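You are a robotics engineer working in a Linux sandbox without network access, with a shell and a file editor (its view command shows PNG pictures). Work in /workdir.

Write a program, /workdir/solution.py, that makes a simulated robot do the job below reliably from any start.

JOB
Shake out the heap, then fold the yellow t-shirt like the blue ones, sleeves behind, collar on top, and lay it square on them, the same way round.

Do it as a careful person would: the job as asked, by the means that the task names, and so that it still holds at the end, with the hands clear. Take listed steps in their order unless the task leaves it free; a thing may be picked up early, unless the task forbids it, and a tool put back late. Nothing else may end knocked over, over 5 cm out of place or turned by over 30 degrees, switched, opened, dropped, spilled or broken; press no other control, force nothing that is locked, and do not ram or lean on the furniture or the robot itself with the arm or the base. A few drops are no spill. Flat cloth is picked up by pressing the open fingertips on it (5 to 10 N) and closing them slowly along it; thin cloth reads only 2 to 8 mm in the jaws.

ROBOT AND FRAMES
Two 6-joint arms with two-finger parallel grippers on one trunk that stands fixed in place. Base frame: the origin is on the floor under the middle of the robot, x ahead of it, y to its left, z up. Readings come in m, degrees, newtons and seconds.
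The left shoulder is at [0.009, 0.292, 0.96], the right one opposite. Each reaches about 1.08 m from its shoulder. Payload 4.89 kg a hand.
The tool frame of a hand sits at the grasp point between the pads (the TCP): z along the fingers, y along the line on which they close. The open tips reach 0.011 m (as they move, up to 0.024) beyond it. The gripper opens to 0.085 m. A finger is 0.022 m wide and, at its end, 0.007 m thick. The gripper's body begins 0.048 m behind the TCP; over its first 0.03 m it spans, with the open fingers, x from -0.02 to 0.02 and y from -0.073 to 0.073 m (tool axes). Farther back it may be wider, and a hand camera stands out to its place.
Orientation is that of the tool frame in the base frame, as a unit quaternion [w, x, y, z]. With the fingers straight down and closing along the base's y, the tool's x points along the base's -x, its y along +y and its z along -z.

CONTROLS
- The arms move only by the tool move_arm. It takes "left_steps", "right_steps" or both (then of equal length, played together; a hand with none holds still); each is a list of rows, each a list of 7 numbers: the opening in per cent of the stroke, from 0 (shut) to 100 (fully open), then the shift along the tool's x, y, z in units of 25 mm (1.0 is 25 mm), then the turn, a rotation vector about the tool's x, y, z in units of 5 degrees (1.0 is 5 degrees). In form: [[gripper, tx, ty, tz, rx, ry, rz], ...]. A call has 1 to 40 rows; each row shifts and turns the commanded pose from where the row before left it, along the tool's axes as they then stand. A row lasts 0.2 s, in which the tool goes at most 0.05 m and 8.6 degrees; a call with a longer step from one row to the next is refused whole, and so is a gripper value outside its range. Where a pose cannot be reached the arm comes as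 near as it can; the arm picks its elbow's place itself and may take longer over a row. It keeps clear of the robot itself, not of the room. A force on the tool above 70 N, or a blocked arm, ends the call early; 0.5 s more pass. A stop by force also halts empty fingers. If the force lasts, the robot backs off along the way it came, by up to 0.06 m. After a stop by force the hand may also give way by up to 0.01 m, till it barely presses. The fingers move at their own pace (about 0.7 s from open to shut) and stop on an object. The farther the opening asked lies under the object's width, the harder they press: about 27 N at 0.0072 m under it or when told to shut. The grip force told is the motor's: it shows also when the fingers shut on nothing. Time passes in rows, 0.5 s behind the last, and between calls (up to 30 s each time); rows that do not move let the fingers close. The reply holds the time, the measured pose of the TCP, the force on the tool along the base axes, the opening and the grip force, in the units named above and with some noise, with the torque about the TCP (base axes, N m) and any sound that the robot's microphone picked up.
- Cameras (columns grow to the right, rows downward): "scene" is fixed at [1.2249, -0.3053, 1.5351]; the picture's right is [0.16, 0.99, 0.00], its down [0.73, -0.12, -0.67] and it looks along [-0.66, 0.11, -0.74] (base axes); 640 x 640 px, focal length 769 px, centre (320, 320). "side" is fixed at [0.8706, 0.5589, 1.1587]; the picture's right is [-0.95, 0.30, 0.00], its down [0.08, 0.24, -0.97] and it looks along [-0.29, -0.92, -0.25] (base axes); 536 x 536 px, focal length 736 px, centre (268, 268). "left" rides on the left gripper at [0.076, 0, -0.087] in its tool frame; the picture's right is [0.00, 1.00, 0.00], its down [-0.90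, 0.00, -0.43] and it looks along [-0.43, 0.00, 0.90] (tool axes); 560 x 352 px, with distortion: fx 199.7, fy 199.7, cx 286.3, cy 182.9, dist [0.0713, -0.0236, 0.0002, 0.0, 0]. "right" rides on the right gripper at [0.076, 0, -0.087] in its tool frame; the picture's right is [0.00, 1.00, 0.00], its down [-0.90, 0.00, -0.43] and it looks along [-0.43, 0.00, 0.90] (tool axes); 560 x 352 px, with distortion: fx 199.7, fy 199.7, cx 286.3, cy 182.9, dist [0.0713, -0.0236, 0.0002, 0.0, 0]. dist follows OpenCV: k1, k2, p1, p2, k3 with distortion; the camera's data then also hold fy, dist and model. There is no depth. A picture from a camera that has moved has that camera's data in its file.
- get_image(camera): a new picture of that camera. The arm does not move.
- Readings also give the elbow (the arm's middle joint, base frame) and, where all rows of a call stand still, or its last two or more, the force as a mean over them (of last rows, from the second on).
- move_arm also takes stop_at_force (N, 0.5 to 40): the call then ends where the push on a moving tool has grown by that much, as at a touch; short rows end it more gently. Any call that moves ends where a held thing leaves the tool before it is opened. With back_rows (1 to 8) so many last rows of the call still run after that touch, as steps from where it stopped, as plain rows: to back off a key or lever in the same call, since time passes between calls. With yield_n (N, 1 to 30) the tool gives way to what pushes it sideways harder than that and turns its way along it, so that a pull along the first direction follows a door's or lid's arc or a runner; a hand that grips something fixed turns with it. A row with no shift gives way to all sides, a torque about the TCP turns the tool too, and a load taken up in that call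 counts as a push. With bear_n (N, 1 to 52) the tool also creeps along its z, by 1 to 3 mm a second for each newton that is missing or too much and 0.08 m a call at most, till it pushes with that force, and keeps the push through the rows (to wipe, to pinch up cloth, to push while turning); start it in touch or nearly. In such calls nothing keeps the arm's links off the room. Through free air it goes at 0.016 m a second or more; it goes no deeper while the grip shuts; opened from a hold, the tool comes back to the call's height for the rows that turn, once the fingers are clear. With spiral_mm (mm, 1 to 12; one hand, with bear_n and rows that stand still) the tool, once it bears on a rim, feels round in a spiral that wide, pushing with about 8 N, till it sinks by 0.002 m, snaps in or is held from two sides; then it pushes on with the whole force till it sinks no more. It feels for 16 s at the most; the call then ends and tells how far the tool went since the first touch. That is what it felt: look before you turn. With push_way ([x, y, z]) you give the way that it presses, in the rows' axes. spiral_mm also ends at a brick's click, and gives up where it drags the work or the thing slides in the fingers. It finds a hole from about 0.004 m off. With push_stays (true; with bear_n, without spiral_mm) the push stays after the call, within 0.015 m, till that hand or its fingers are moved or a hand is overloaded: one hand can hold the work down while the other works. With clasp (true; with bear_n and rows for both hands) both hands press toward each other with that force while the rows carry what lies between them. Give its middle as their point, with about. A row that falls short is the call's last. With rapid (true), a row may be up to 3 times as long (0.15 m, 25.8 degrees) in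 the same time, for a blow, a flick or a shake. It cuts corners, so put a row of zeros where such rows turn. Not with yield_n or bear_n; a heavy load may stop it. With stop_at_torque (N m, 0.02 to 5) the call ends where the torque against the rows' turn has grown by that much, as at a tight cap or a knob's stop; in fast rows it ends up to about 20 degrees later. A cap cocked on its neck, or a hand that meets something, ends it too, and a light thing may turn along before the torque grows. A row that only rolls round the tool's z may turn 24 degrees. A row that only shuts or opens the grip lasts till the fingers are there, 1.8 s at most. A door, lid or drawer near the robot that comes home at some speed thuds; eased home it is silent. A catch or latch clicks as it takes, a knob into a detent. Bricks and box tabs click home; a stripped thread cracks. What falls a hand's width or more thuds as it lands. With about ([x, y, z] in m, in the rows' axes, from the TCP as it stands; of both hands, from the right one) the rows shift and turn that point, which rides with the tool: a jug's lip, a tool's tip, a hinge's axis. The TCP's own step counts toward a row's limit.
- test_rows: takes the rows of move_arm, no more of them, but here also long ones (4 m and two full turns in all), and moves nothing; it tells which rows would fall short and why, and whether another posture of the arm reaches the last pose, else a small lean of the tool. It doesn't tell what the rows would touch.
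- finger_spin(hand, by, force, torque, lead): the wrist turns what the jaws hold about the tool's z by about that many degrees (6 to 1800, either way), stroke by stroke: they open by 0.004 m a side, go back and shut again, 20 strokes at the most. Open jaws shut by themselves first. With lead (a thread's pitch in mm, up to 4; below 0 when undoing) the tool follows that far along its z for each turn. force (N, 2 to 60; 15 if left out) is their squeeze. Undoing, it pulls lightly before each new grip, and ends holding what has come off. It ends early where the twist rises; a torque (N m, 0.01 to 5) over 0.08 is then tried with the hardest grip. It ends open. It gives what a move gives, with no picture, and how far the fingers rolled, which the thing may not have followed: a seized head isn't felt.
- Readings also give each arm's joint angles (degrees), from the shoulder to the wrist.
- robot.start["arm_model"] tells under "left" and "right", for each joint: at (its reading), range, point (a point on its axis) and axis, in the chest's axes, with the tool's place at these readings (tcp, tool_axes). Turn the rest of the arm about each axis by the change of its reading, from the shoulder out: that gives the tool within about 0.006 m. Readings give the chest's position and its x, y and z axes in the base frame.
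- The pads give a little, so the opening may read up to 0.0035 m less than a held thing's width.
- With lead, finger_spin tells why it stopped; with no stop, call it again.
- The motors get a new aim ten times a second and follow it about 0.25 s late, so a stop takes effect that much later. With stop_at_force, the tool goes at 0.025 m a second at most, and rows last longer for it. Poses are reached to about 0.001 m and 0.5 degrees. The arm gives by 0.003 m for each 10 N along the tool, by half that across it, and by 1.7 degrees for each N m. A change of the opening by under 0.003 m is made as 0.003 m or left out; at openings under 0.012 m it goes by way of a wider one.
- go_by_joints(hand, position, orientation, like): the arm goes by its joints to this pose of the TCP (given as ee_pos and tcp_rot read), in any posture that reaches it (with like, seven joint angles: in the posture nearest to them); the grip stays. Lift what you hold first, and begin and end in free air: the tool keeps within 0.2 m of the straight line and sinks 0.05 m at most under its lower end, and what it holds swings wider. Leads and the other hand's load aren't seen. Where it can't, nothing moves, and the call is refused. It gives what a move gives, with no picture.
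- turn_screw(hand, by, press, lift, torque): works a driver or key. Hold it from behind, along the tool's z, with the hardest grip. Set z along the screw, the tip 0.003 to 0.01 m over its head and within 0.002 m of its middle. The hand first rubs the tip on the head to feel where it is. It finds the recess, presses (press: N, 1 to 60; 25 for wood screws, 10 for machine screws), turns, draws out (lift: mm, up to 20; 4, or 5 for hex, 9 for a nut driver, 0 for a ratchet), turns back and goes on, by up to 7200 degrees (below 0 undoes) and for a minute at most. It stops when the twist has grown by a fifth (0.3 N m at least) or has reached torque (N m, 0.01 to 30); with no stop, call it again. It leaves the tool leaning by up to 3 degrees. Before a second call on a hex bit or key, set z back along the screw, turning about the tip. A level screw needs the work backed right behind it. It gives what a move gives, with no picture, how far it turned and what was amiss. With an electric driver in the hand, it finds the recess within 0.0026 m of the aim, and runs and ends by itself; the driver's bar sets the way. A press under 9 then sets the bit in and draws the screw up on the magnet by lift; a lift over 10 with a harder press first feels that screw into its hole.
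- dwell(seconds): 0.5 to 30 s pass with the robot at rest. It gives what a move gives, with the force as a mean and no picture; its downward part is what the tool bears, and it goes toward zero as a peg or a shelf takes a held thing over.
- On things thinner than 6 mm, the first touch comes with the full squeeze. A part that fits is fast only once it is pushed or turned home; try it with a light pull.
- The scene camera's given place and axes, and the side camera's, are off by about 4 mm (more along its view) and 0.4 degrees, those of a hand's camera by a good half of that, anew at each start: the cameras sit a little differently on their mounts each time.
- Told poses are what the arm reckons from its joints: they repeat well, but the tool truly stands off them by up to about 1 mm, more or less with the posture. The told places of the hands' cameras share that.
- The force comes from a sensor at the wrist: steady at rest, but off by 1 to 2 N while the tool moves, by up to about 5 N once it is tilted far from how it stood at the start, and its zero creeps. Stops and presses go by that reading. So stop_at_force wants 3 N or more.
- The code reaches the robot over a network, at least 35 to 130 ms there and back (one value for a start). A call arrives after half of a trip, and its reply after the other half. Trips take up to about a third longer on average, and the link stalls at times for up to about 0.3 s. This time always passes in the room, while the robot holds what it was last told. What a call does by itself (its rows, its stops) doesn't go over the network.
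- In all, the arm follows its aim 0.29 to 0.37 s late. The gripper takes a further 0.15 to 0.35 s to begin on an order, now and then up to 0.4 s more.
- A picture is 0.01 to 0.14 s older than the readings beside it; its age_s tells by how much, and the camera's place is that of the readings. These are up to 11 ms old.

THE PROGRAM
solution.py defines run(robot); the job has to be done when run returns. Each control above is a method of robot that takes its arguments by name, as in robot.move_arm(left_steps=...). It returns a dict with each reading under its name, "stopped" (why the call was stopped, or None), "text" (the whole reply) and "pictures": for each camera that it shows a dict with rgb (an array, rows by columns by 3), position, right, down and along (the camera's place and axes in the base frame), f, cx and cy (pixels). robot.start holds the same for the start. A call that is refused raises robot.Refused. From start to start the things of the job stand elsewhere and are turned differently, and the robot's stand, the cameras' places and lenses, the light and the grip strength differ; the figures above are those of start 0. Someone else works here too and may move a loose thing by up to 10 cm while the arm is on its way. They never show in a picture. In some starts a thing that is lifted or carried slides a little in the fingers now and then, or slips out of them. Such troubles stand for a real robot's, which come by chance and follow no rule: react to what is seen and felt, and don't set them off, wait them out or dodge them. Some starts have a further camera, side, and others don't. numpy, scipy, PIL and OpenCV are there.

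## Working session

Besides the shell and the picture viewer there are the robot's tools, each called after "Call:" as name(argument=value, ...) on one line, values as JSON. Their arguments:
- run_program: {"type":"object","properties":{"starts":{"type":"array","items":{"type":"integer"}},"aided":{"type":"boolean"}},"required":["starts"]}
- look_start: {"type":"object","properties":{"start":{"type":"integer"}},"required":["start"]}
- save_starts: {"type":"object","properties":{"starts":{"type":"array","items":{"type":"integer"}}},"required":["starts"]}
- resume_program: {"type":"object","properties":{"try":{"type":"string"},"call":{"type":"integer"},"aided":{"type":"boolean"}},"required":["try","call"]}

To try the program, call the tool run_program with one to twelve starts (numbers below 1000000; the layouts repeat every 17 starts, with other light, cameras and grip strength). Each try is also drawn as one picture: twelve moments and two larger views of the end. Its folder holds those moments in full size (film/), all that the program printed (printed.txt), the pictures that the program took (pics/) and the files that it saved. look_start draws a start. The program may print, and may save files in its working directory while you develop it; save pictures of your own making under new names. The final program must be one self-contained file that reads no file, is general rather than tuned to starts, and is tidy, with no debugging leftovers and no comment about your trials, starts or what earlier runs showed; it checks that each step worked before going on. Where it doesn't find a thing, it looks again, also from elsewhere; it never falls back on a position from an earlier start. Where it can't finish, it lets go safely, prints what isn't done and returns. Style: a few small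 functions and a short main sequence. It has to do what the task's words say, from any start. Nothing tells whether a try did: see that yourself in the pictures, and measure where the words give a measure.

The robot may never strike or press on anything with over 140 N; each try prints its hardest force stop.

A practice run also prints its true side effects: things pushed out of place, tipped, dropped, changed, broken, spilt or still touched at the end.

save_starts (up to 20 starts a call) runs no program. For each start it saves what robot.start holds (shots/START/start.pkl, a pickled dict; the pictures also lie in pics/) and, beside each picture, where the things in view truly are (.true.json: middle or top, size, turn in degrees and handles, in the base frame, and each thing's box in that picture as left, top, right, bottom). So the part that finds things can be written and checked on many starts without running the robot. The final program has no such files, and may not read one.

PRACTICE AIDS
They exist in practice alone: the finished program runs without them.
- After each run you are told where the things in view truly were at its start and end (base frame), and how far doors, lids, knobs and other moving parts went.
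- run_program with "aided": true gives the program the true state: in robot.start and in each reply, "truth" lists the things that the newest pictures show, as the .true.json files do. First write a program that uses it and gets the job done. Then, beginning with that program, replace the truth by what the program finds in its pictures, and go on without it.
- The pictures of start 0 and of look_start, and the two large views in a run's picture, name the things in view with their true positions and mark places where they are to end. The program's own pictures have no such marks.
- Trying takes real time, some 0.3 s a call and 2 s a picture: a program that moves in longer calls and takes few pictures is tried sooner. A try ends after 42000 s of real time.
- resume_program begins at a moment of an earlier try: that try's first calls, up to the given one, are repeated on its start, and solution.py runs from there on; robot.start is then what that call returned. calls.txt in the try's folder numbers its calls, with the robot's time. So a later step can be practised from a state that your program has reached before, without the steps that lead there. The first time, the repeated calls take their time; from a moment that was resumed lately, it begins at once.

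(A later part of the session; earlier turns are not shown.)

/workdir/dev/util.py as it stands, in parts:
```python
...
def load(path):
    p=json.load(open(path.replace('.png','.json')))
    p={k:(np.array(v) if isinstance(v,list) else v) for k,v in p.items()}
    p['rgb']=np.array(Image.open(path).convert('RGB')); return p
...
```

Call:
run_program(starts=[17,24,21,26,29,33,22,18], aided=true)

```text
start 17: the program ran to its end; ended at 194 s after 119 calls; force stops 0; side effects: none; picture: runs/014_start17/film.png
truly, at the start (base frame, m): small yellow t-shirt middle [0.868, -0.246, 0.772], its own corners (two of the hem, then the upper outer ends) [[0.79, -0.262, 0.741], [0.86, -0.244, 0.741], [0.93, -0.337, 0.741], [0.803, -0.178, 0.741]], the middle of its top edge [0.954, -0.257, 0.745], 21% lying open; folded blue t-shirt middle [0.585, -0.151, 0.771], turned -91.0 degrees; folded blue t-shirt middle [0.584, -0.16, 0.75], turned -93.0 degrees
truly, at the end (base frame, m): small yellow t-shirt middle [0.574, -0.143, 0.794], its own corners (two of the hem, then the upper outer ends) [[0.673, -0.113, 0.788], [0.662, -0.199, 0.794], [0.581, -0.129, 0.801], [0.541, -0.048, 0.784]], the middle of its top edge [0.688, -0.129, 0.783], 28% lying open; folded blue t-shirt middle [0.585, -0.151, 0.771], turned -91.0 degrees; folded blue t-shirt middle [0.584, -0.16, 0.75], turned -93.0 degrees
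off [0.003 0.001] size 0.218 0.194 fill 0.943

start 24: the program ran to its end; ended at 187 s after 115 calls; force stops 0; side effects: none; picture: runs/014_start24/film.png
truly, at the start (base frame, m): small yellow t-shirt middle [0.693, -0.268, 0.772], its own corners (two of the hem, then the upper outer ends) [[0.613, -0.267, 0.741], [0.686, -0.264, 0.741], [0.735, -0.37, 0.741], [0.643, -0.187, 0.741]], the middle of its top edge [0.775, -0.297, 0.745], 20% lying open; folded blue t-shirt middle [0.383, -0.181, 0.771], turned -112.0 degrees; folded blue t-shirt middle [0.377, -0.184, 0.75], turned -114.0 degrees
truly, at the end (base frame, m): small yellow t-shirt middle [0.384, -0.182, 0.794], its own corners (two of the hem, then the upper outer ends) [[0.485, -0.195, 0.796], [0.469, -0.272, 0.789], [0.38, -0.197, 0.792], [0.415, -0.092, 0.793]], the middle of its top edge [0.485, -0.219, 0.791], 28% lying open; folded blue t-shirt middle [0.383, -0.181, 0.771], turned -112.0 degrees; folded blue t-shirt middle [0.377, -0.184, 0.75], turned -114.0 degrees; green napkin middle [0.685, 0.714, 0.761], its own corners [[0.648, 0.725, 0.741], [0.584, 0.653, 0.741], [0.756, 0.564, 0.741], [0.759, 0.808, 0.741]], 33% lying open
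off [0.008 0.001] size 0.209 0.191 fill 0.941

start 21: the program ran to its end; ended at 189 s after 111 calls; force stops 0; side effects: none; picture: runs/014_start21/film.png
truly, at the start (base frame, m): small yellow t-shirt middle [0.762, -0.004, 0.772], its own corners (two of the hem, then the upper outer ends) [[0.683, 0.005, 0.741], [0.756, 0.0, 0.741], [0.793, -0.11, 0.741], [0.721, 0.081, 0.741]], the middle of its top edge [0.84, -0.042, 0.745], 20% lying open; folded blue t-shirt middle [0.469, -0.022, 0.771], turned -80.0 degrees; folded blue t-shirt middle [0.471, -0.024, 0.75], turned -83.0 degrees
truly, at the end (base frame, m): small yellow t-shirt middle [0.467, -0.019, 0.795], its own corners (two of the hem, then the upper outer ends) [[0.573, 0.03, 0.79], [0.557, -0.049, 0.804], [0.485, -0.086, 0.79], [0.444, -0.018, 0.806]], the middle of its top edge [0.566, 0.03, 0.795], 27% lying open; folded blue t-shirt middle [0.469, -0.022, 0.771], turned -80.0 degrees; folded blue t-shirt middle [0.471, -0.024, 0.75], turned -83.0 degrees
off [0.008 0.008] size 0.21 0.195 fill 0.938

start 26: the program ran to its end; ended at 185 s after 117 calls; force stops 0; side effects: none; picture: runs/014_start26/film.png
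truly, at the start (base frame, m): small yellow t-shirt middle [0.676, -0.035, 0.772], its own corners (two of the hem, then the upper outer ends) [[0.6, -0.057, 0.741], [0.668, -0.033, 0.741], [0.746, -0.121, 0.741], [0.606, 0.028, 0.741]], the middle of its top edge [0.763, -0.039, 0.745], 21% lying open; folded blue t-shirt middle [0.381, 0.062, 0.771], turned -66.0 degrees; folded blue t-shirt middle [0.383, 0.053, 0.75], turned -69.0 degrees
truly, at the end (base frame, m): small yellow t-shirt middle [0.373, 0.067, 0.794], its own corners (two of the hem, then the upper outer ends) [[0.45, 0.124, 0.794], [0.496, 0.067, 0.796], [0.382, 0.051, 0.795], [0.387, 0.114, 0.79]], the middle of its top edge [0.461, 0.118, 0.79], 27% lying open; folded blue t-shirt middle [0.381, 0.062, 0.771], turned -66.0 degrees; folded blue t-shirt middle [0.383, 0.053, 0.75], turned -69.0 degrees; green napkin middle [0.685, 0.914, 0.761], its own corners [[0.649, 0.925, 0.741], [0.584, 0.853, 0.741], [0.756, 0.764, 0.741], [0.759, 1.008, 0.741]], 33% lying open
off [-0.001  0.011] size 0.214 0.191 fill 0.904

start 29: the program ran to its end; ended at 194 s after 116 calls; force stops 0; side effects: none; picture: runs/014_start29/film.png
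truly, at the start (base frame, m): small yellow t-shirt middle [0.717, 0.096, 0.772], its own corners (two of the hem, then the upper outer ends) [[0.643, 0.066, 0.741], [0.709, 0.097, 0.741], [0.795, 0.018, 0.741], [0.64, 0.151, 0.741]], the middle of its top edge [0.804, 0.101, 0.745], 20% lying open; folded blue t-shirt middle [0.518, 0.242, 0.771], turned -70.0 degrees; folded blue t-shirt middle [0.521, 0.236, 0.75], turned -73.0 degrees
truly, at the end (base frame, m): small yellow t-shirt middle [0.519, 0.236, 0.795], its own corners (two of the hem, then the upper outer ends) [[0.558, 0.263, 0.791], [0.6, 0.229, 0.791], [0.573, 0.259, 0.783], [0.548, 0.322, 0.787]], the middle of its top edge [0.632, 0.274, 0.779], 30% lying open; folded blue t-shirt middle [0.518, 0.242, 0.771], turned -70.0 degrees; folded blue t-shirt middle [0.521, 0.236, 0.75], turned -73.0 degrees
off [-0.005 -0.009] size 0.222 0.19 fill 0.935

start 33: the program ran to its end; ended at 140 s after 84 calls; force stops 0; side effects: none; picture: runs/014_start33/film.png
truly, at the start (base frame, m): small yellow t-shirt middle [0.824, 0.18, 0.772], its own corners (two of the hem, then the upper outer ends) [[0.748, 0.157, 0.741], [0.816, 0.182, 0.741], [0.894, 0.095, 0.741], [0.753, 0.242, 0.741]], the middle of its top edge [0.911, 0.176, 0.745], 21% lying open; folded blue t-shirt middle [0.56, 0.264, 0.771], turned -68.0 degrees; folded blue t-shirt middle [0.562, 0.257, 0.75], turned -71.0 degrees
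truly, at the end (base frame, m): small yellow t-shirt middle [0.496, 0.568, 0.748], its own corners (two of the hem, then the upper outer ends) [[0.7, 0.651, 0.742], [0.718, 0.517, 0.752], [0.405, 0.612, 0.759], [0.42, 0.592, 0.771]], the middle of its top edge [0.297, 0.572, 0.742], 51% lying open; folded blue t-shirt middle [0.56, 0.264, 0.771], turned -68.0 degrees; folded blue t-shirt middle [0.562, 0.257, 0.75], turned -71.0 degrees
trouble an arm fell short of its goal

start 22: the program ran to its end; ended at 195 s after 107 calls; force stops 0; side effects: none; picture: runs/014_start22/film.png
truly, at the start (base frame, m): small yellow t-shirt middle [0.799, 0.076, 0.772], its own corners (two of the hem, then the upper outer ends) [[0.725, 0.048, 0.741], [0.792, 0.077, 0.741], [0.875, -0.004, 0.741], [0.724, 0.133, 0.741]], the middle of its top edge [0.886, 0.079, 0.745], 21% lying open; folded blue t-shirt middle [0.503, 0.166, 0.771], turned -59.0 degrees; folded blue t-shirt middle [0.505, 0.155, 0.75], turned -61.0 degrees
truly, at the end (base frame, m): small yellow t-shirt middle [0.49, 0.151, 0.793], its own corners (two of the hem, then the upper outer ends) [[0.532, 0.222, 0.789], [0.597, 0.142, 0.784], [0.521, 0.188, 0.805], [0.5, 0.201, 0.798]], the middle of its top edge [0.606, 0.189, 0.782], 32% lying open; folded blue t-shirt middle [0.495, 0.156, 0.771], turned -67.0 degrees; folded blue t-shirt middle [0.505, 0.155, 0.75], turned -61.0 degrees
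off [ 0.001 -0.004] size 0.226 0.207 fill 0.927

start 18: the program ran to its end; ended at 79 s after 43 calls; force stops 0; side effects: none; picture: runs/014_start18/film.png
truly, at the start (base frame, m): small yellow t-shirt middle [0.815, 0.093, 0.772], its own corners (two of the hem, then the upper outer ends) [[0.737, 0.081, 0.741], [0.808, 0.096, 0.741], [0.874, 0.0, 0.741], [0.753, 0.165, 0.741]], the middle of its top edge [0.901, 0.079, 0.745], 21% lying open; folded blue t-shirt middle [0.577, 0.184, 0.771], turned -88.0 degrees; folded blue t-shirt middle [0.576, 0.176, 0.75], turned -91.0 degrees
truly, at the end (base frame, m): small yellow t-shirt middle [0.567, 0.476, 0.745], its own corners (two of the hem, then the upper outer ends) [[0.783, 0.645, 0.746], [0.792, 0.338, 0.751], [0.493, 0.289, 0.742], [0.467, 0.66, 0.746]], the middle of its top edge [0.369, 0.467, 0.742], 94% lying open
trouble the cloth lies out of reach
```

```bash
cd /workdir/dev; cat > ends.py <<'E'
import sys,glob,os,re,subprocess
# ends.py out run...  : strip, packet, final top view, final scene for each run
out=sys.argv[1]; items=[]
for run in sys.argv[2:]:
    fs=sorted(glob.glob(f'/workdir/runs/{run}/pics/*.png')); import json
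    P=[(int(os.path.basename(f)[:3]),os.path.basename(f)[4:-4],json.load(open(f[:-3]+'json'))['position'][2]) for f in fs]
    high=[p[0] for p in P if p[1]=='left' and p[2]>1.25 and p[0]>0]
    mid=[p[0] for p in P if p[1]=='left' and 1.17<p[2]<1.21 and p[0]>high[-1]]
    last=[p[0] for p in P if p[1]=='right'][-1]
    items.append(f"{run}:{high[-1]}@0.745@0.26,{mid[-1] if mid else high[-1]}@0.755,{last}@0.797,-1")
subprocess.run(['python','/workdir/dev/sheet.py',out,'4',os.environ.get('SZ','380')]+items)
E
python ends.py /tmp/a.png 014_start17 014_start24 014_start21 014_start26; python ends.py /tmp/b.png 014_start29 014_start22 014_start33 014_start18; cd ..; for s in 17 24 21 26 29 22; do echo "=== $s"; grep -v "^\[" runs/014_start$s/log.txt | grep -v "   pic\|truth\|changed\|corners" | sed 's/array//g; s/np.float64//g' | cut -c1-230; done
```

```text
=== 17
layout 0 {'watch': 1}
pile [ 0.582 -0.152] [ 1. -0.] 0.21066665244102478 0.1779641468524933 shirt [ 0.872 -0.259] wall 0.9970000290870666
lane 0.2
flat True [-0.995  0.105] 0.27864759391621546 0.7439148073022313
hem end 0.755
flat False [-0.999  0.035] 0.4388980740732854 1.0
fold in -1 0.3 corner [0.783 0.363] [-1.     0.027] reach 0.38408697928585 to 0.2494608301747069
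fold in -1 0.018 corner [0.785 0.363] [-0.999  0.032] reach 0.28881658382232295 to 0.2524608301747069
fold in 1 0.3 corner [0.781 0.107] [-1.     0.011] reach 0.29294973446752764 to 0.17196414685249328
fold in 1 0.018 corner [0.788 0.107] [-1.     0.004] reach 0.249651414689988 to 0.17496414685249329
band {'middle': ([0.576, 0.194]), 'along': ([ 1.   , -0.028]), 'length': (0.44048342133558416), 'width': (0.17994057177476197), 'widths': ([0.162, 0.168, 0.17 , 0.172, 0.178, 0.182, 0.182, 0.182, 0.178])}
top limit 0.76 [0.76  0.188]
hem seen [0.764 0.188] ahead 0.20392169536406626 left 0.10437117395184171 right 0.08617563846070952
hem seen [0.766 0.197] ahead 0.1018295598408352 left 0.09527340620627563 right 0.09521686839826438
packet {'middle': ([0.687, 0.196]), 'along': ([ 0.997, -0.075]), 'length': (0.22867418958162267), 'width': (0.19848866715685062), 'widths': ([0.194, 0.204, 0.204, 0.198, 0.192, 0.19 , 0.19 , 0.192, 0.192])} True
pile now (([ 0.005, -0.006]), (-1.2905197143554763), 0.20727496933937073, 0.1920506317615509)
=== 24
layout 0 {'watch': 1}
pile [ 0.38  -0.183] [ 0.933 -0.361] 0.2103430290222168 0.17767336559295654 shirt [ 0.687 -0.27 ] wall 0.87
lane 0.2
flat True [-1.  0.] 0.2844737795988359 0.7652129817444219
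hem end 0.755
flat False [-1.  0.] 0.43277038407985136 1.0
fold in -1 0.3 corner [0.781 0.361] [-1.     0.002] reach 0.3783871882546748 to 0.24950337115923563
fold in -1 0.018 corner [0.784 0.359] [-1.     0.011] reach 0.29442105437848903 to 0.2525033711592356
fold in 1 0.3 corner [0.789 0.099] [-1.     0.013] reach 0.3017688545847784 to 0.17167336559295654
fold in 1 0.018 corner [0.788 0.1  ] [-1.     0.005] reach 0.24891564573477962 to 0.17467336559295654
band {'middle': ([0.57, 0.19]), 'along': ([1.   , 0.012]), 'length': (0.43561281369379884), 'width': (0.18410430931752012), 'widths': ([0.168, 0.17 , 0.17 , 0.174, 0.176, 0.18 , 0.186, 0.188, 0.186])}
top limit 0.76 [0.76  0.192]
hem seen [0.772 0.192] ahead 0.21239803038646293 left 0.08892478474657559 right 0.08711144431735503
hem seen [0.768 0.193] ahead 0.09600438873413596 left 0.10047030435183768 right 0.09548988722250837
packet {'middle': ([0.7  , 0.193]), 'along': ([ 1.   , -0.009]), 'length': (0.21756619569934366), 'width': (0.19580784527799178), 'widths': ([0.186, 0.19 , 0.202, 0.202, 0.198, 0.19 , 0.188, 0.188, 0.188])} True
pile now None
=== 21
layout 5 {}
pile [ 0.467 -0.021] [0.986 0.165] 0.2106373120546341 0.17773384940624237 shirt [ 0.76 -0.01] wall 0.87
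lane 0.3308239996567621
flat True [-1.    -0.017] 0.28566908334687163 0.7691007437457742
hem end 0.755
flat False [-0.998  0.07 ] 0.4345193669207887 1.0
fold in -1 0.3 corner [0.798 0.494] [-1.    -0.008] reach 0.3651283724619457 to 0.25077197393104883
fold in -1 0.018 corner [0.783 0.494] [-1.    -0.013] reach 0.3181644048369156 to 0.25377197393104883
fold in 1 0.3 corner [0.806 0.244] [-0.999 -0.048] reach 0.2640461449420375 to 0.17173384940624237
fold in 1 0.018 corner [0.799 0.245] [-0.999 -0.055] reach 0.2217209801750676 to 0.17473384940624237
band {'middle': ([0.581, 0.326]), 'along': ([0.996, 0.089]), 'length': (0.4328705899923176), 'width': (0.19140432530189652), 'widths': ([0.174, 0.168, 0.172, 0.172, 0.176, 0.18 , 0.184, 0.186, 0.192])}
top limit 0.76 [0.76  0.342]
hem seen [0.765 0.342] ahead 0.20516381025514832 left 0.09811784751984473 right 0.09871420188115436
hem seen [0.767 0.342] ahead 0.10199212127273702 left 0.09553532440061244 right 0.10129672500038664
packet {'middle': ([0.697, 0.322]), 'along': ([0.992, 0.125]), 'length': (0.21576417495069689), 'width': (0.18390786580624605), 'widths': ([0.184, 0.186, 0.188, 0.19 , 0.188, 0.186, 0.186, 0.186, 0.182])} True
pile now (([ 0.002, -0.001]), (-4.064202308654784), 0.2070027847290039, 0.19323852252960205)
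=== 26
layout 4 {'watch': 1, 'flap_last': 0.02}
pile [0.375 0.06 ] [0.915 0.403] 0.2130619693994522 0.179521213889122 shirt [ 0.672 -0.042] wall 0.87
lane 0.42900000000000005
flat True [-1.  0.] 0.2788471634693176 0.744421906693712
hem end 0.755
flat False [-1.  0.] 0.4306271257099791 1.0
fold in -1 0.3 corner [0.788 0.594] [-1.    -0.013] reach 0.3771773097717812 to 0.24842728132009506
fold in -1 0.018 corner [0.783 0.594] [-1.    -0.013] reach 0.2948351867781482 to 0.25142728132009506
fold in 1 0.3 corner [0.794 0.327] [-0.999  0.033] reach 0.2947317245564426 to 0.173521213889122
fold in 1 0.018 corner [0.792 0.327] [-1.     0.032] reach 0.24420953789138677 to 0.176521213889122
band {'middle': ([0.577, 0.419]), 'along': ([ 1.   , -0.018]), 'length': (0.4289220804522894), 'width': (0.1732639009260709), 'widths': ([0.17 , 0.168, 0.168, 0.172, 0.17 , 0.172, 0.174, 0.178, 0.176])}
top limit 0.76 [0.76  0.416]
hem seen [0.774 0.416] ahead 0.21389398300994086 left 0.08502147903516369 right 0.07934835397852849
hem seen [0.774 0.419] ahead 0.09992797200269625 left 0.08614832163476271 right 0.09018363557002239
packet {'middle': ([0.713, 0.401]), 'along': ([0.983, 0.185]), 'length': (0.21690028543680173), 'width': (0.18112922411474539), 'widths': ([0.182, 0.186, 0.186, 0.186, 0.19 , 0.19 , 0.188, 0.182, 0.174])} True
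   infeasible 0.0064 {'left': ([0.632, 0.45 , 0.746]), 'right': ([0.656, 0.334, 0.747])}
   infeasible 0.0031 {'left': ([0.627, 0.45 , 0.746]), 'right': ([0.651, 0.333, 0.747])}
   infeasible 0.0064 {'left': ([0.632, 0.45 , 0.746]), 'right': ([0.656, 0.334, 0.747])}
pile now (([ 0.008, -0.009]), (0.8424091339111328), 0.20418048989772797, 0.18864488196372986)
=== 29
layout 8 {}
pile [0.514 0.237] [0.937 0.348] 0.21057128500938416 0.1779350597858429 shirt [0.717 0.091] wall 0.87
lane 0.5529706768341586
flat True [-1.  0.] 0.280996157261017 0.7603110209601082
hem end 0.72
flat False [-0.999  0.035] 0.442365659026691 1.0
fold in -1 0.3 corner [0.741 0.714] [-1.     0.027] reach 0.3828311501402864 to 0.24786206865546198
fold in -1 0.018 corner [0.738 0.712] [-0.999  0.037] reach 0.31090791487510583 to 0.25086206865546196
fold in 1 0.3 corner [0.751 0.457] [-0.999  0.049] reach 0.2789985474205974 to 0.1719350597858429
fold in 1 0.018 corner [0.747 0.46 ] [-0.999  0.037] reach 0.23504217152429288 to 0.1749350597858429
band {'middle': ([0.527, 0.552]), 'along': ([ 0.998, -0.066]), 'length': (0.4371477196430608), 'width': (0.17296662450271322), 'widths': ([0.176, 0.174, 0.172, 0.17 , 0.172, 0.174, 0.176, 0.176, 0.17 ])}
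top limit 0.6199999999999999 [0.62  0.546]
hem seen [0.63  0.545] ahead 0.20999279054817305 left 0.06546609242824737 right 0.1000334417038947
hem seen [0.634 0.527] ahead 0.10518411097160443 left 0.08062164726948891 right 0.08035643977090659
packet {'middle': ([0.582, 0.509]), 'along': ([0.995, 0.095]), 'length': (0.2352079353772728), 'width': (0.19121691491812065), 'widths': ([0.19 , 0.192, 0.192, 0.198, 0.194, 0.19 , 0.186, 0.166, 0.168])} True
   infeasible 0.0014 {'left': ([0.502, 0.56 , 0.746]), 'right': ([0.513, 0.442, 0.748])}
   infeasible 0.0014 {'left': ([0.502, 0.56 , 0.746]), 'right': ([0.513, 0.442, 0.748])}
pile now (([0.007, 0.019]), (2.021800994873047), 0.20576594364643097, 0.1633924354314804)
=== 22
layout 12 {}
pile [0.499 0.164] [0.857 0.516] 0.21052091908454895 0.17762271654605866 shirt [0.799 0.071] wall 0.927000036239624
lane 0.5017662640394398
flat True [-1.  0.] 0.2818263006202818 0.7598039215686274
hem end 0.755
flat False [-1.  0.] 0.4313433301440376 1.0
fold in -1 0.3 corner [0.783 0.661] [-1. -0.] reach 0.3901772147104412 to 0.24614466681083044
fold in -1 0.018 corner [0.798 0.662] [-1.  0.] reach 0.2992032809738542 to 0.24914466681083045
fold in 1 0.3 corner [0.806 0.41 ] [-1.     0.015] reach 0.2789450142086298 to 0.17162271654605865
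fold in 1 0.018 corner [0.812 0.409] [-1.     0.017] reach 0.2428322655035878 to 0.17462271654605865
band {'middle': ([0.592, 0.503]), 'along': ([ 0.998, -0.057]), 'length': (0.4297483035190977), 'width': (0.1856908581251281), 'widths': ([0.176, 0.176, 0.178, 0.182, 0.186, 0.188, 0.186, 0.184, 0.18 ])}
top limit 0.6699999999999999 [0.67  0.498]
hem seen [0.675 0.498] ahead 0.20518062824868952 left 0.08761381690785036 right 0.08701595892042026
hem seen [0.674 0.499] ahead 0.09834279783798842 left 0.08731488791413544 right 0.09541527062913001
packet {'middle': ([0.627, 0.491]), 'along': ([0.99 , 0.142]), 'length': (0.22780731837820745), 'width': (0.18405822499844549), 'widths': ([0.19 , 0.194, 0.188, 0.182, 0.182, 0.178, 0.176, 0.168, 0.15 ])} True
   infeasible 0.0069 {'left': ([0.539, 0.54 , 0.746]), 'right': ([0.556, 0.424, 0.748])}
   infeasible 0.0008 {'left': ([0.527, 0.541, 0.746]), 'right': ([0.543, 0.424, 0.748])}
   infeasible 0.0028 {'left': ([0.531, 0.541, 0.746]), 'right': ([0.547, 0.424, 0.748])}
   infeasible 0.0049 {'left': ([0.535, 0.541, 0.746]), 'right': ([0.551, 0.424, 0.748])}
   infeasible 0.0069 {'left': ([0.539, 0.54 , 0.746]), 'right': ([0.556, 0.424, 0.748])}
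pile now (([ 0.01 , -0.002]), (-1.4967784881591797), 0.20484295082092285, 0.1780665625333786)
```

View /tmp/a.png

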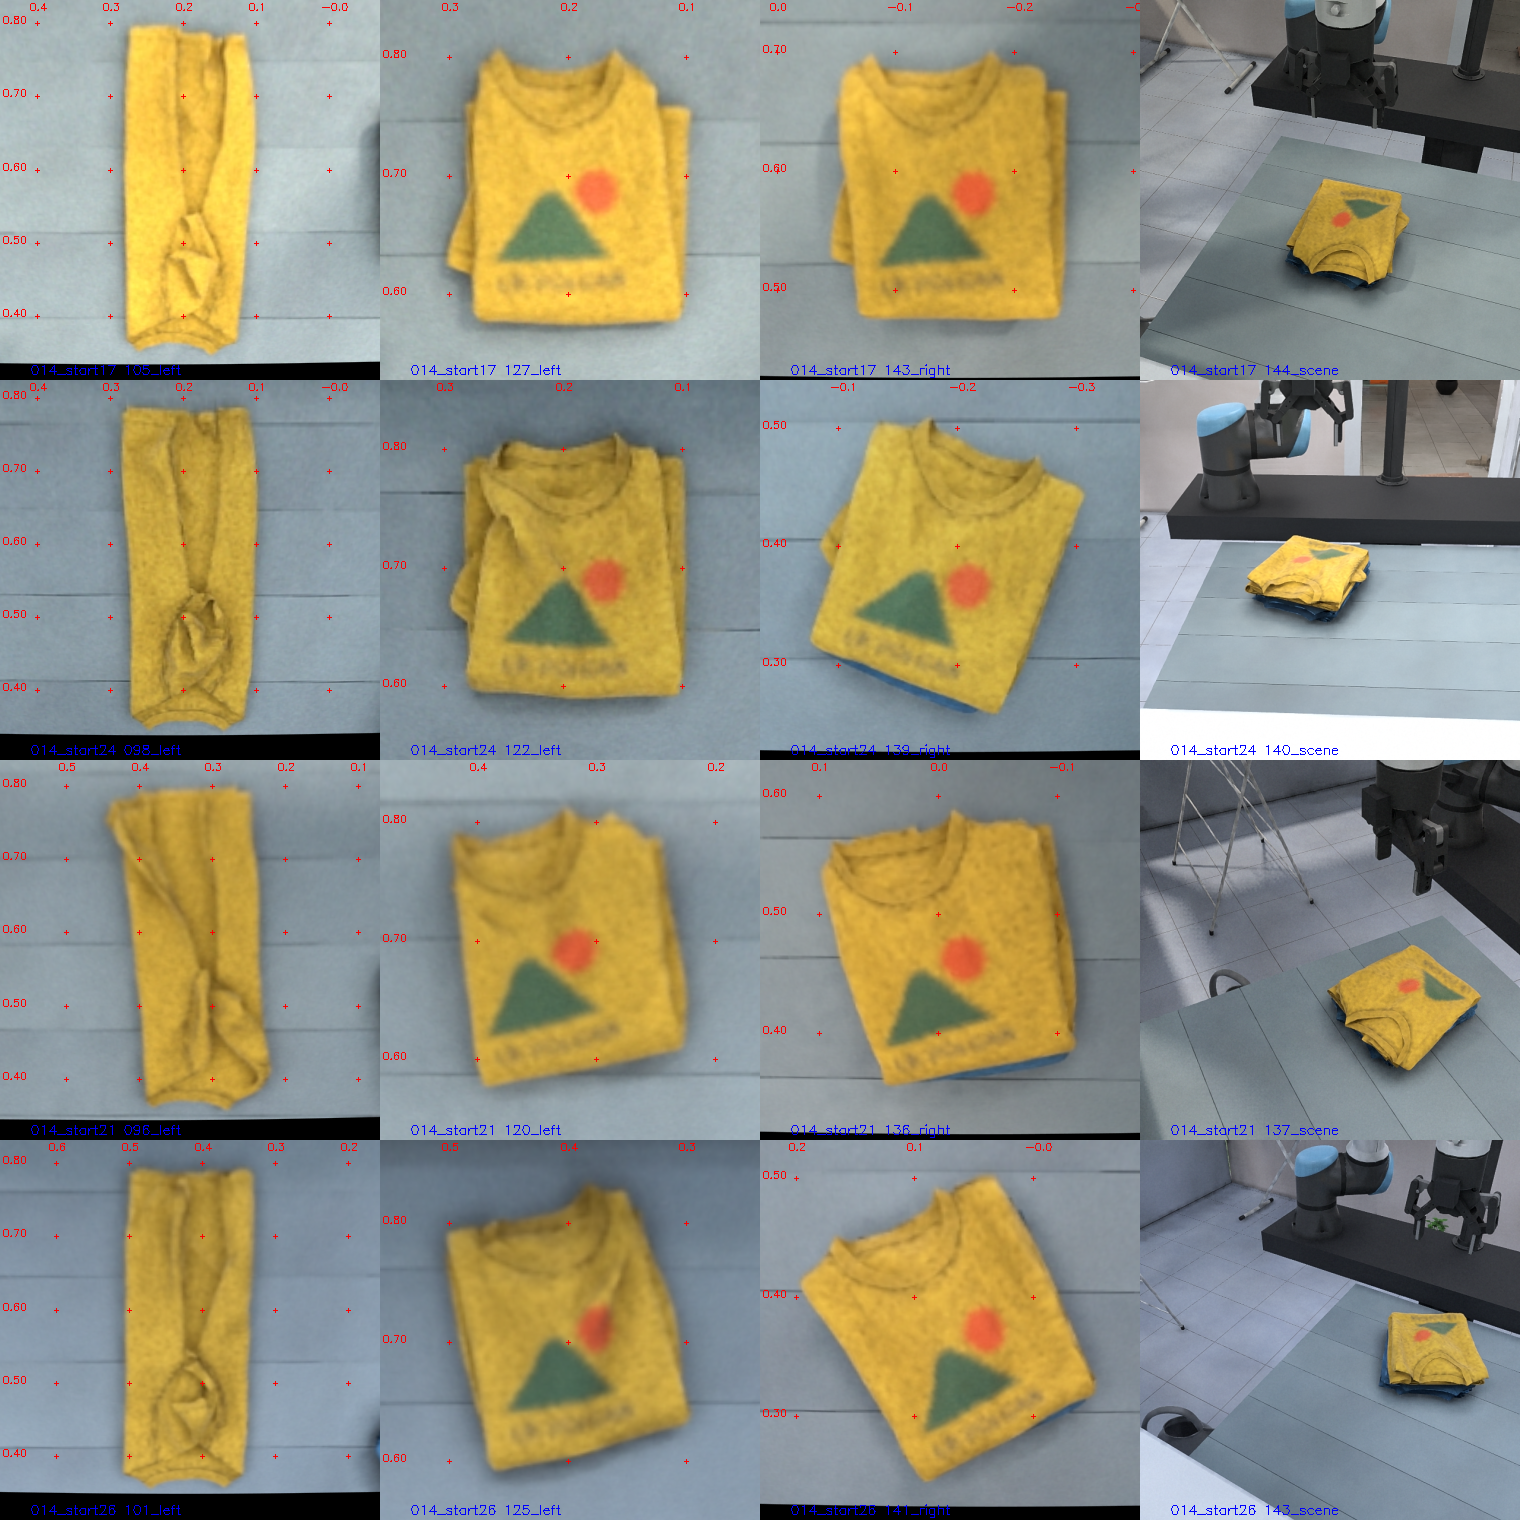

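View /tmp/b.png

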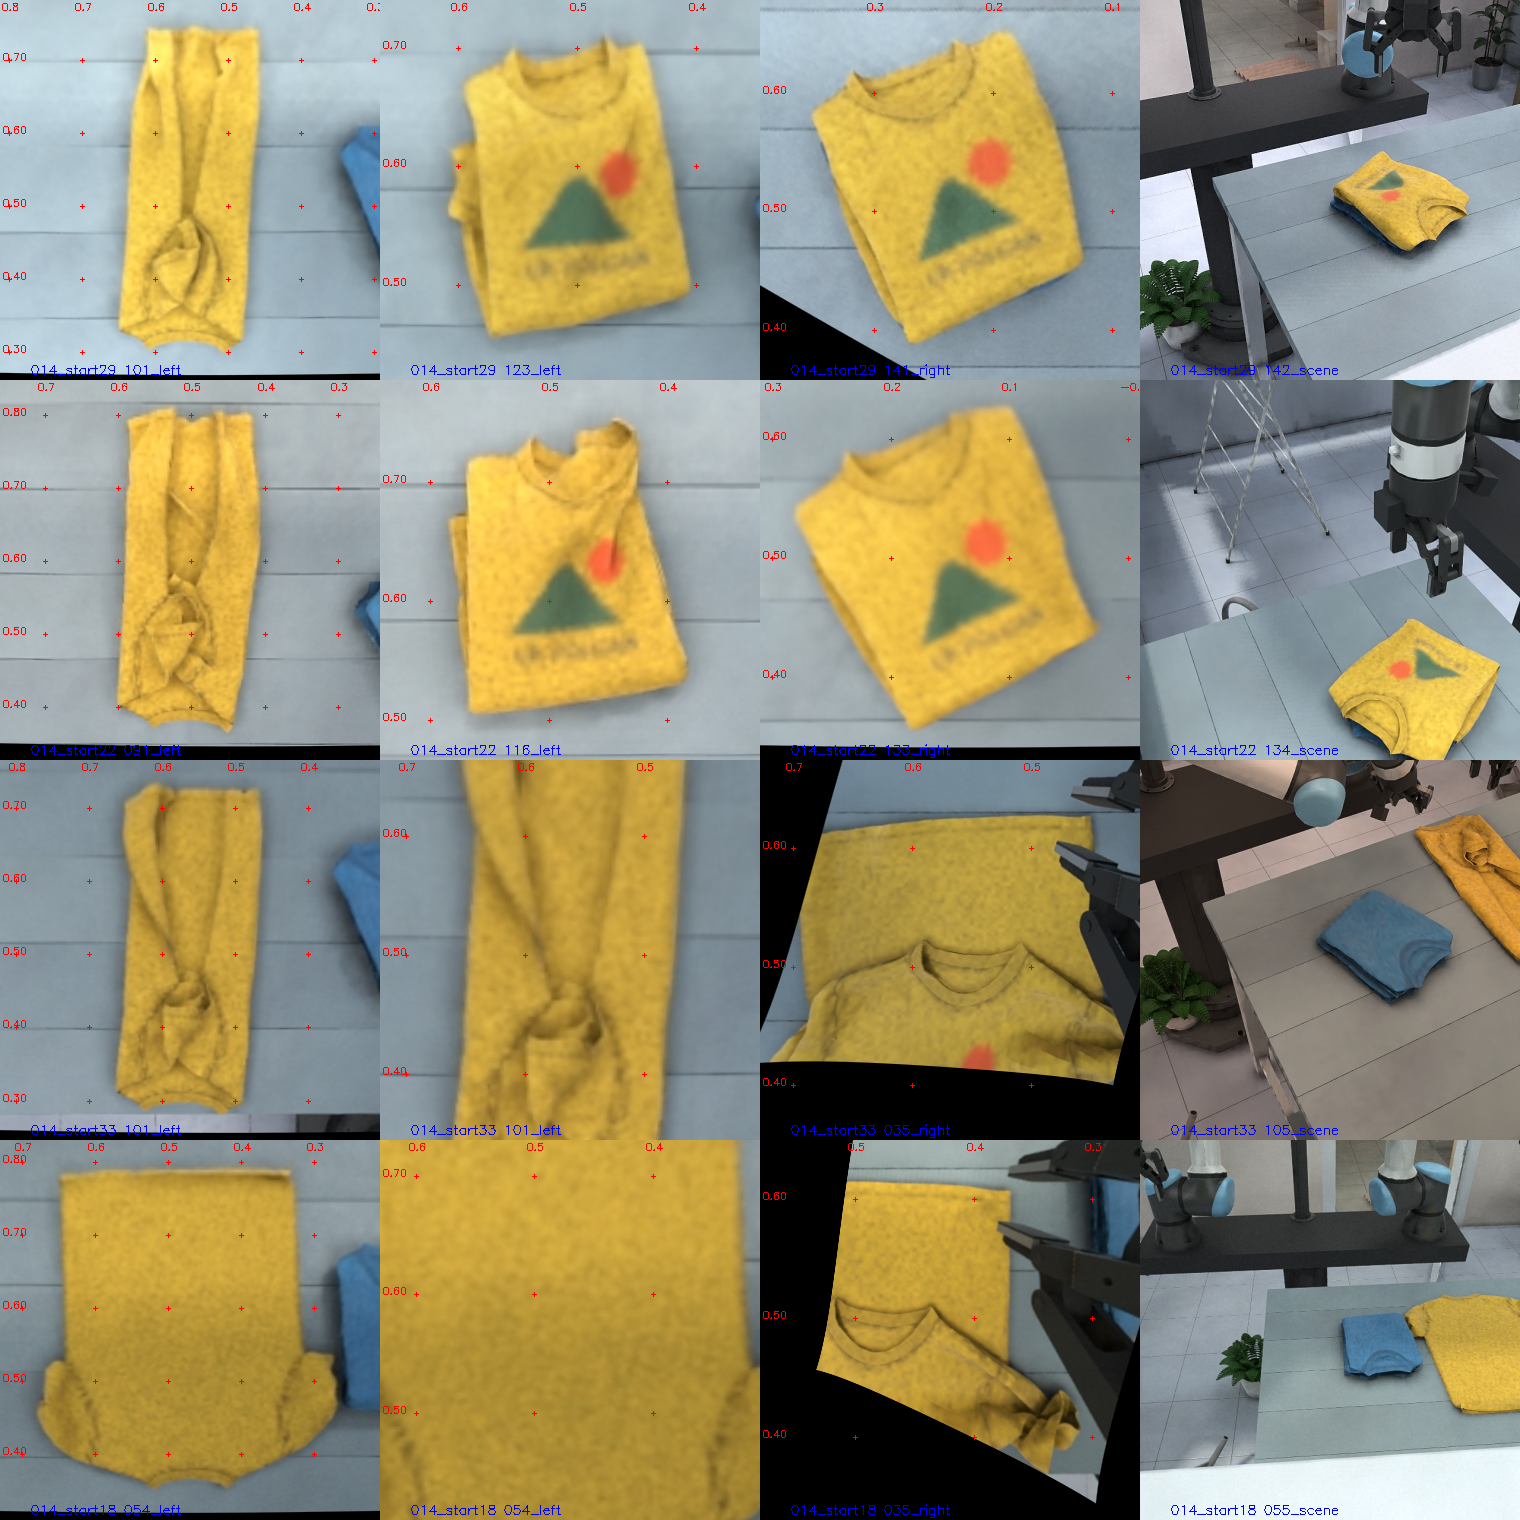

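```bash
cd /workdir; tail -n 8 runs/014_start33/log.txt | cut -c1-420; echo; tail -n 12 runs/014_start18/log.txt | grep -v truth| cut -c1-300;  grep -v truth runs/014_start18/log.txt | head -5 | cut -c1-250; echo; grep -v truth runs/014_start22/log.txt | head -30 | cut -c1-250; cd dev; python sheet.py /tmp/a.png 4 380 014_start22:6,11,12,31 014_start21:48@0.745@0.26,59@0.745@0.26,69@0.745@0.26,79@0.745@0.26 2>&1 | tail -1; ls ../runs/014_start21/pics/*.png ../runs/014_start22/pics/*.png | xargs -n1 basename | sed 's/.png//' | tr '\n' ' '
```

```text
[ 2411s  132.8] 10r l:[0.532, 0.561, 1.184] y0 l[-2, 0] w85.3 F[-0.4, 0.1, 0.3] r:[0.45, -0.351, 1.101] y0 l[0, 0] w85.3 F[0.3, 0.5, -0.4] 
   truth left {'centre': [0.496, 0.568, 0.748], 'top_z': 0.776, 'own_corners': [[0.7, 0.651, 0.742], [0.718, 0.517, 0.752], [0.405, 0.612, 0.759], [0.42, 0.592, 0.771]], 'lies_open': 0.51, 'neck': [0.297, 0.572, 0.742]}
[ 2414s  133.9]  1r l:[0.51, 0.563, 1.185] y0 l[-2, 0] w85.3 F[0.7, -0.2, 0.1] r:[0.45, -0.351, 1.1] y0 l[0, 0] w85.3 F[0.2, 0.5, -0.5] 
   truth left {'centre': [0.496, 0.568, 0.748], 'top_z': 0.776, 'own_corners': [[0.7, 0.651, 0.742], [0.718, 0.517, 0.752], [0.405, 0.612, 0.759], [0.42, 0.592, 0.771]], 'lies_open': 0.51, 'neck': [0.297, 0.572, 0.742]}
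band {'middle': array([0.51 , 0.565]), 'along': array([ 0.999, -0.049]), 'length': np.float64(0.4387435822903433), 'width': np.float64(0.18838077594576708), 'widths': array([0.18 , 0.178, 0.178, 0.18 , 0.18 , 0.18 , 0.18 , 0.184, 0.192])}
[ 2429s  139.7] 20r l:[0.325, 0.64, 0.851] y-86 l[2, 0] w50.4 F[0.2, -0.8, 0.5] r:[0.31, 0.454, 0.842] y121 l[-13, 26] w50.4 F[0.5, 0.6, 0.9]  left hand out of reach, approached as far as the arm can: row 19 (row 19: the arm would meet the other arm; short by 0.013 m and 4.0 degrees)
   truth left {'centre': [0.496, 0.568, 0.748], 'top_z': 0.776, 'own_corners': [[0.7, 0.651, 0.742], [0.718, 0.517, 0.752], [0.405, 0.612, 0.759], [0.42, 0.592, 0.771]], 'lies_open': 0.51, 'neck': [0.297, 0.572, 0.742]}
   truth scene {'centre': [0.496, 0.568, 0.748], 'top_z': 0.776, 'own_corners': [[0.7, 0.651, 0.742], [0.718, 0.517, 0.752], [0.405, 0.612, 0.759], [0.42, 0.592, 0.771]], 'lies_open': 0.51, 'neck': [0.297, 0.572, 0.742]}

[ 1812s   68.5]  3r l:[0.755, 0.625, 0.749] y-90 l[0, 0] w4.5 F[-0.1, -0.4, 0.2] r:[0.754, 0.352, 0.749] y-100 l[18, 24] w2.5 F[-2.4, -1.1, 6.2] 
[ 1862s   71.6]  7r l:[0.784, 0.625, 0.808] y-90 l[0, 0] w18.5 F[0.0, -0.7, 0.0] r:[0.784, 0.352, 0.807] y-100 l[18, 36] w17.6 F[-1.5, -2.0, 3.1] 
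[ 1873s   76.2] 18r l:[0.58, 0.488, 1.184] y0 l[-2, 0] w84.8 F[0.1, -0.1, 0.3] r:[0.448, -0.349, 1.099] y0 l[0, 0] w85.1 F[0.6, 0.1, 0.5] 
flat False [-1.  0.] 0.43681030925424746 1.0
[ 1878s   77.5]  1r l:[0.603, 0.479, 1.185] y0 l[-2, 0] w84.8 F[-0.2, -0.1, 0.2] r:[0.451, -0.349, 1.1] y0 l[0, 0] w85.1 F[0.7, 0.4, -0.6] 
[ 1884s   78.8]  1r l:[0.573, 0.48, 1.185] y-0 l[-2, 0] w84.8 F[-0.2, -0.2, 0.1] r:[0.451, -0.349, 1.1] y0 l[0, 0] w85.1 F[1.3, 0.7, -0.7] 
fold in -1 0.3 corner [0.787 0.651] [-1.    -0.029] reach 0.375468130857712 to 0.24904287312428156
layout 8 {}
[    6s    2.0]  6r l:[0.621, 0.243, 1.22] y0 l[-3, -31] w85.1 F[0.1, 0.5, 0.1] r:[0.622, -0.131, 1.207] y-0 l[-2, 10] w85.1 F[-0.2, -0.6, 0.2] 
[   22s    6.5] 13r l:[0.449, 0.8, 1.1] y0 l[0, 0] w85.1 F[0.1, -0.5, 0.2] r:[0.617, 0.177, 1.043] y0 l[-4, 0] w85.1 F[0.4, 0.1, -0.8] 
pile [0.573 0.184] [0.999 0.035] 0.212198312997818 0.17875240337848664 shirt [0.816 0.09 ] wall 0.9350000524520874
lane 0.489

layout 12 {}
[    7s    2.6]  5r l:[0.621, 0.242, 1.221] y0 l[-3, -31] w85.1 F[-1.6, 0.7, -0.9] r:[0.621, -0.131, 1.207] y-0 l[-2, 10] w85.1 F[0.9, -0.3, -1.8] 
[   21s    6.5] 13r l:[0.45, 0.799, 1.1] y0 l[0, 0] w85.1 F[0.0, -0.3, -0.3] r:[0.549, 0.155, 1.043] y0 l[-4, 0] w85.1 F[0.2, -0.3, -0.7] 
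pile [0.499 0.164] [0.857 0.516] 0.21052091908454895 0.17762271654605866 shirt [0.799 0.071] wall 0.927000036239624
lane 0.5017662640394398
[   37s   11.7] 17r l:[0.762, 0.134, 1.18] y90 l[5, -7] w85.1 F[0.1, -0.1, 0.0] r:[0.45, -0.35, 1.1] y0 l[0, 0] w85.1 F[0.1, -0.5, -0.6] 
[   50s   16.0] 12r l:[0.809, 0.163, 0.974] y0 l[6, -21] w85.1 F[-0.7, 0.3, -0.5] r:[0.844, -0.033, 0.965] y0 l[-2, 24] w85.1 F[1.1, -0.5, -3.4] 
corners ({'at': array([0.703, 0.149]), 'inward': array([ 0.753, -0.658]), 'likeness': np.float64(0.9363937710240455)}, {'at': array([ 0.88, -0.02]), 'inward': array([-0.254,  0.967]), 'likeness': np.float64(0.9325807608087752)})
[   59s   18.4]  6r l:[0.721, 0.127, 0.882] y-41 l[0, 0] w33.6 F[0.2, 0.0, -0.2] r:[0.882, 0.006, 0.884] y-35 l[12, -6] w34.3 F[0.2, 1.6, -0.3] 
   changed 0.000184 seen 0.9839613034623218
   changed 0.0 seen 1.0
[  239s   21.6]  5r l:[0.722, 0.126, 0.744] y-41 l[0, 0] w33.6 F[-0.4, 0.6, 3.0] r:[0.882, 0.005, 0.745] y-35 l[8, -6] w34.3 F[0.4, 0.7, 0.1] 
[  538s   24.1]  6r l:[0.725, 0.129, 0.745] y-41 l[0, 0] w4.9 F[-0.5, -0.7, 7.6] r:[0.881, 0.001, 0.744] y-35 l[8, -6] w4.6 F[-0.8, 0.8, 7.0] 
[  725s   27.0] 10r l:[0.664, 0.251, 1.057] y-52 l[0, 0] w4.9 F[0.1, -0.1, -0.4] r:[0.784, 0.082, 1.056] y-39 l[12, 2] w4.6 F[0.4, 0.8, -1.7] 
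[  819s   30.0] 10r l:[0.6, 0.654, 1.178] y-90 l[0, 0] w4.6 F[-0.2, 0.5, -0.6] r:[0.6, 0.35, 1.176] y-50 l[12, 30] w3.8 F[1.6, 0.3, -4.1] 
[  899s   32.5]  5r l:[0.599, 0.697, 1.176] y-90 l[0, 0] w4.6 F[-0.4, -0.8, -0.5] r:[0.6, 0.307, 1.178] y-50 l[12, 30] w3.8 F[1.2, 0.7, -5.1] 
[  998s   35.7]  8r l:[0.6, 0.697, 1.179] y-90 l[0, 0] w4.6 F[-0.3, -0.4, -0.7] r:[0.601, 0.306, 1.179] y-50 l[12, 30] w3.8 F[2.1, 0.5, -4.5] 
[ 1074s   37.8]  7r l:[0.578, 0.698, 0.964] y-90 l[0, 0] w4.6 F[0.1, -0.2, -0.5] r:[0.579, 0.307, 0.963] y-50 l[13, 8] w3.8 F[0.8, 1.2, -1.5] 
[ 1182s   40.8]  7r l:[0.365, 0.697, 0.763] y-90 l[0, 0] w4.6 F[0.1, -0.2, -0.2] r:[0.365, 0.307, 0.764] y-50 l[0, 0] w3.8 F[0.7, 0.8, -0.8] 
[ 1249s   44.3]  7r l:[0.366, 0.698, 0.823] y-90 l[0, 0] w44.4 F[-0.5, 0.3, -0.5] r:[0.365, 0.308, 0.824] y-50 l[0, 0] w45.5 F[0.4, 0.0, -0.6] 
[ 1263s   49.2] 16r l:[0.506, 0.502, 1.184] y0 l[-2, 0] w85.1 F[-0.6, 0.1, -0.5] r:[0.449, -0.349, 1.1] y0 l[0, 0] w85.1 F[-0.2, 0.7, -0.7] 
flat True [-1.  0.] 0.2818263006202818 0.7598039215686274
[ 1277s   53.9] 18r l:[0.595, 0.664, 0.821] y-90 l[0, 0] w30.4 F[-0.8, 0.1, -0.3] r:[0.592, 0.393, 0.822] y-90 l[0, 18] w29.7 F[0.8, -0.6, -2.9] 
   changed 3.6e-05 seen 0.9589961117002475
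   changed 1.6e-05 seen 0.7221438645980254
[ 1296s   55.9]  4r l:[0.595, 0.664, 0.741] y-90 l[0, 0] w30.4 F[-0.4, 0.0, 2.1] r:[0.592, 0.392, 0.744] y-90 l[0, 15] w29.7 F[1.9, 0.4, -0.2] 
[ 1357s   57.9]  6r l:[0.583, 0.665, 0.742] y-90 l[0, 0] w4.6 F[1.9, 0.1, 6.6] r:[0.58, 0.394, 0.744] y-90 l[0, 15] w2.8 F[3.2, 0.2, 5.5] 
hem end 0.755
[ 1440s   60.2]  7r l:[0.474, 0.637, 1.02] y-90 l[0, 0] w4.6 F[-0.3, 0.1, -0.5] r:[0.474, 0.367, 1.017] y-90 l[5, 8] w2.8 F[0.3, 0.1, -1.5] 
[ 1531s   62.1]  6r l:[0.316, 0.638, 1.208] y-89 l[0, 0] w4.6 F[-0.5, 0.5, -0.5] r:[0.316, 0.367, 1.205] y-89 l[0, 18] w2.8 F[0.8, -0.4, -3.3] 
IndexError: list index out of range
000_left 000_right 000_scene 000_side 002_left 003_right 006_right 009_left 011_left 012_right 015_left 016_right 031_left 034_left 035_right 048_left 051_left 053_left 055_left 063_left 066_left 068_left 076_left 078_left 086_left 088_left 096_left 098_left 099_right 105_left 106_right 108_left 109_right 113_left 115_right 118_right 120_left 122_left 123_right 129_left 130_right 136_right 137_scene 000_left 000_right 000_scene 000_side 002_left 003_right 006_right 009_left 011_left 012_right 015_left 016_right 032_left 034_left 035_right 049_left 051_left 053_left 061_left 064_left 071_left 074_left 081_left 084_left 091_left 094_left 095_right 101_left 102_right 104_left 105_right 109_left 111_right 114_right 116_left 119_left 120_right 126_left 127_right 133_right 134_scene 
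```

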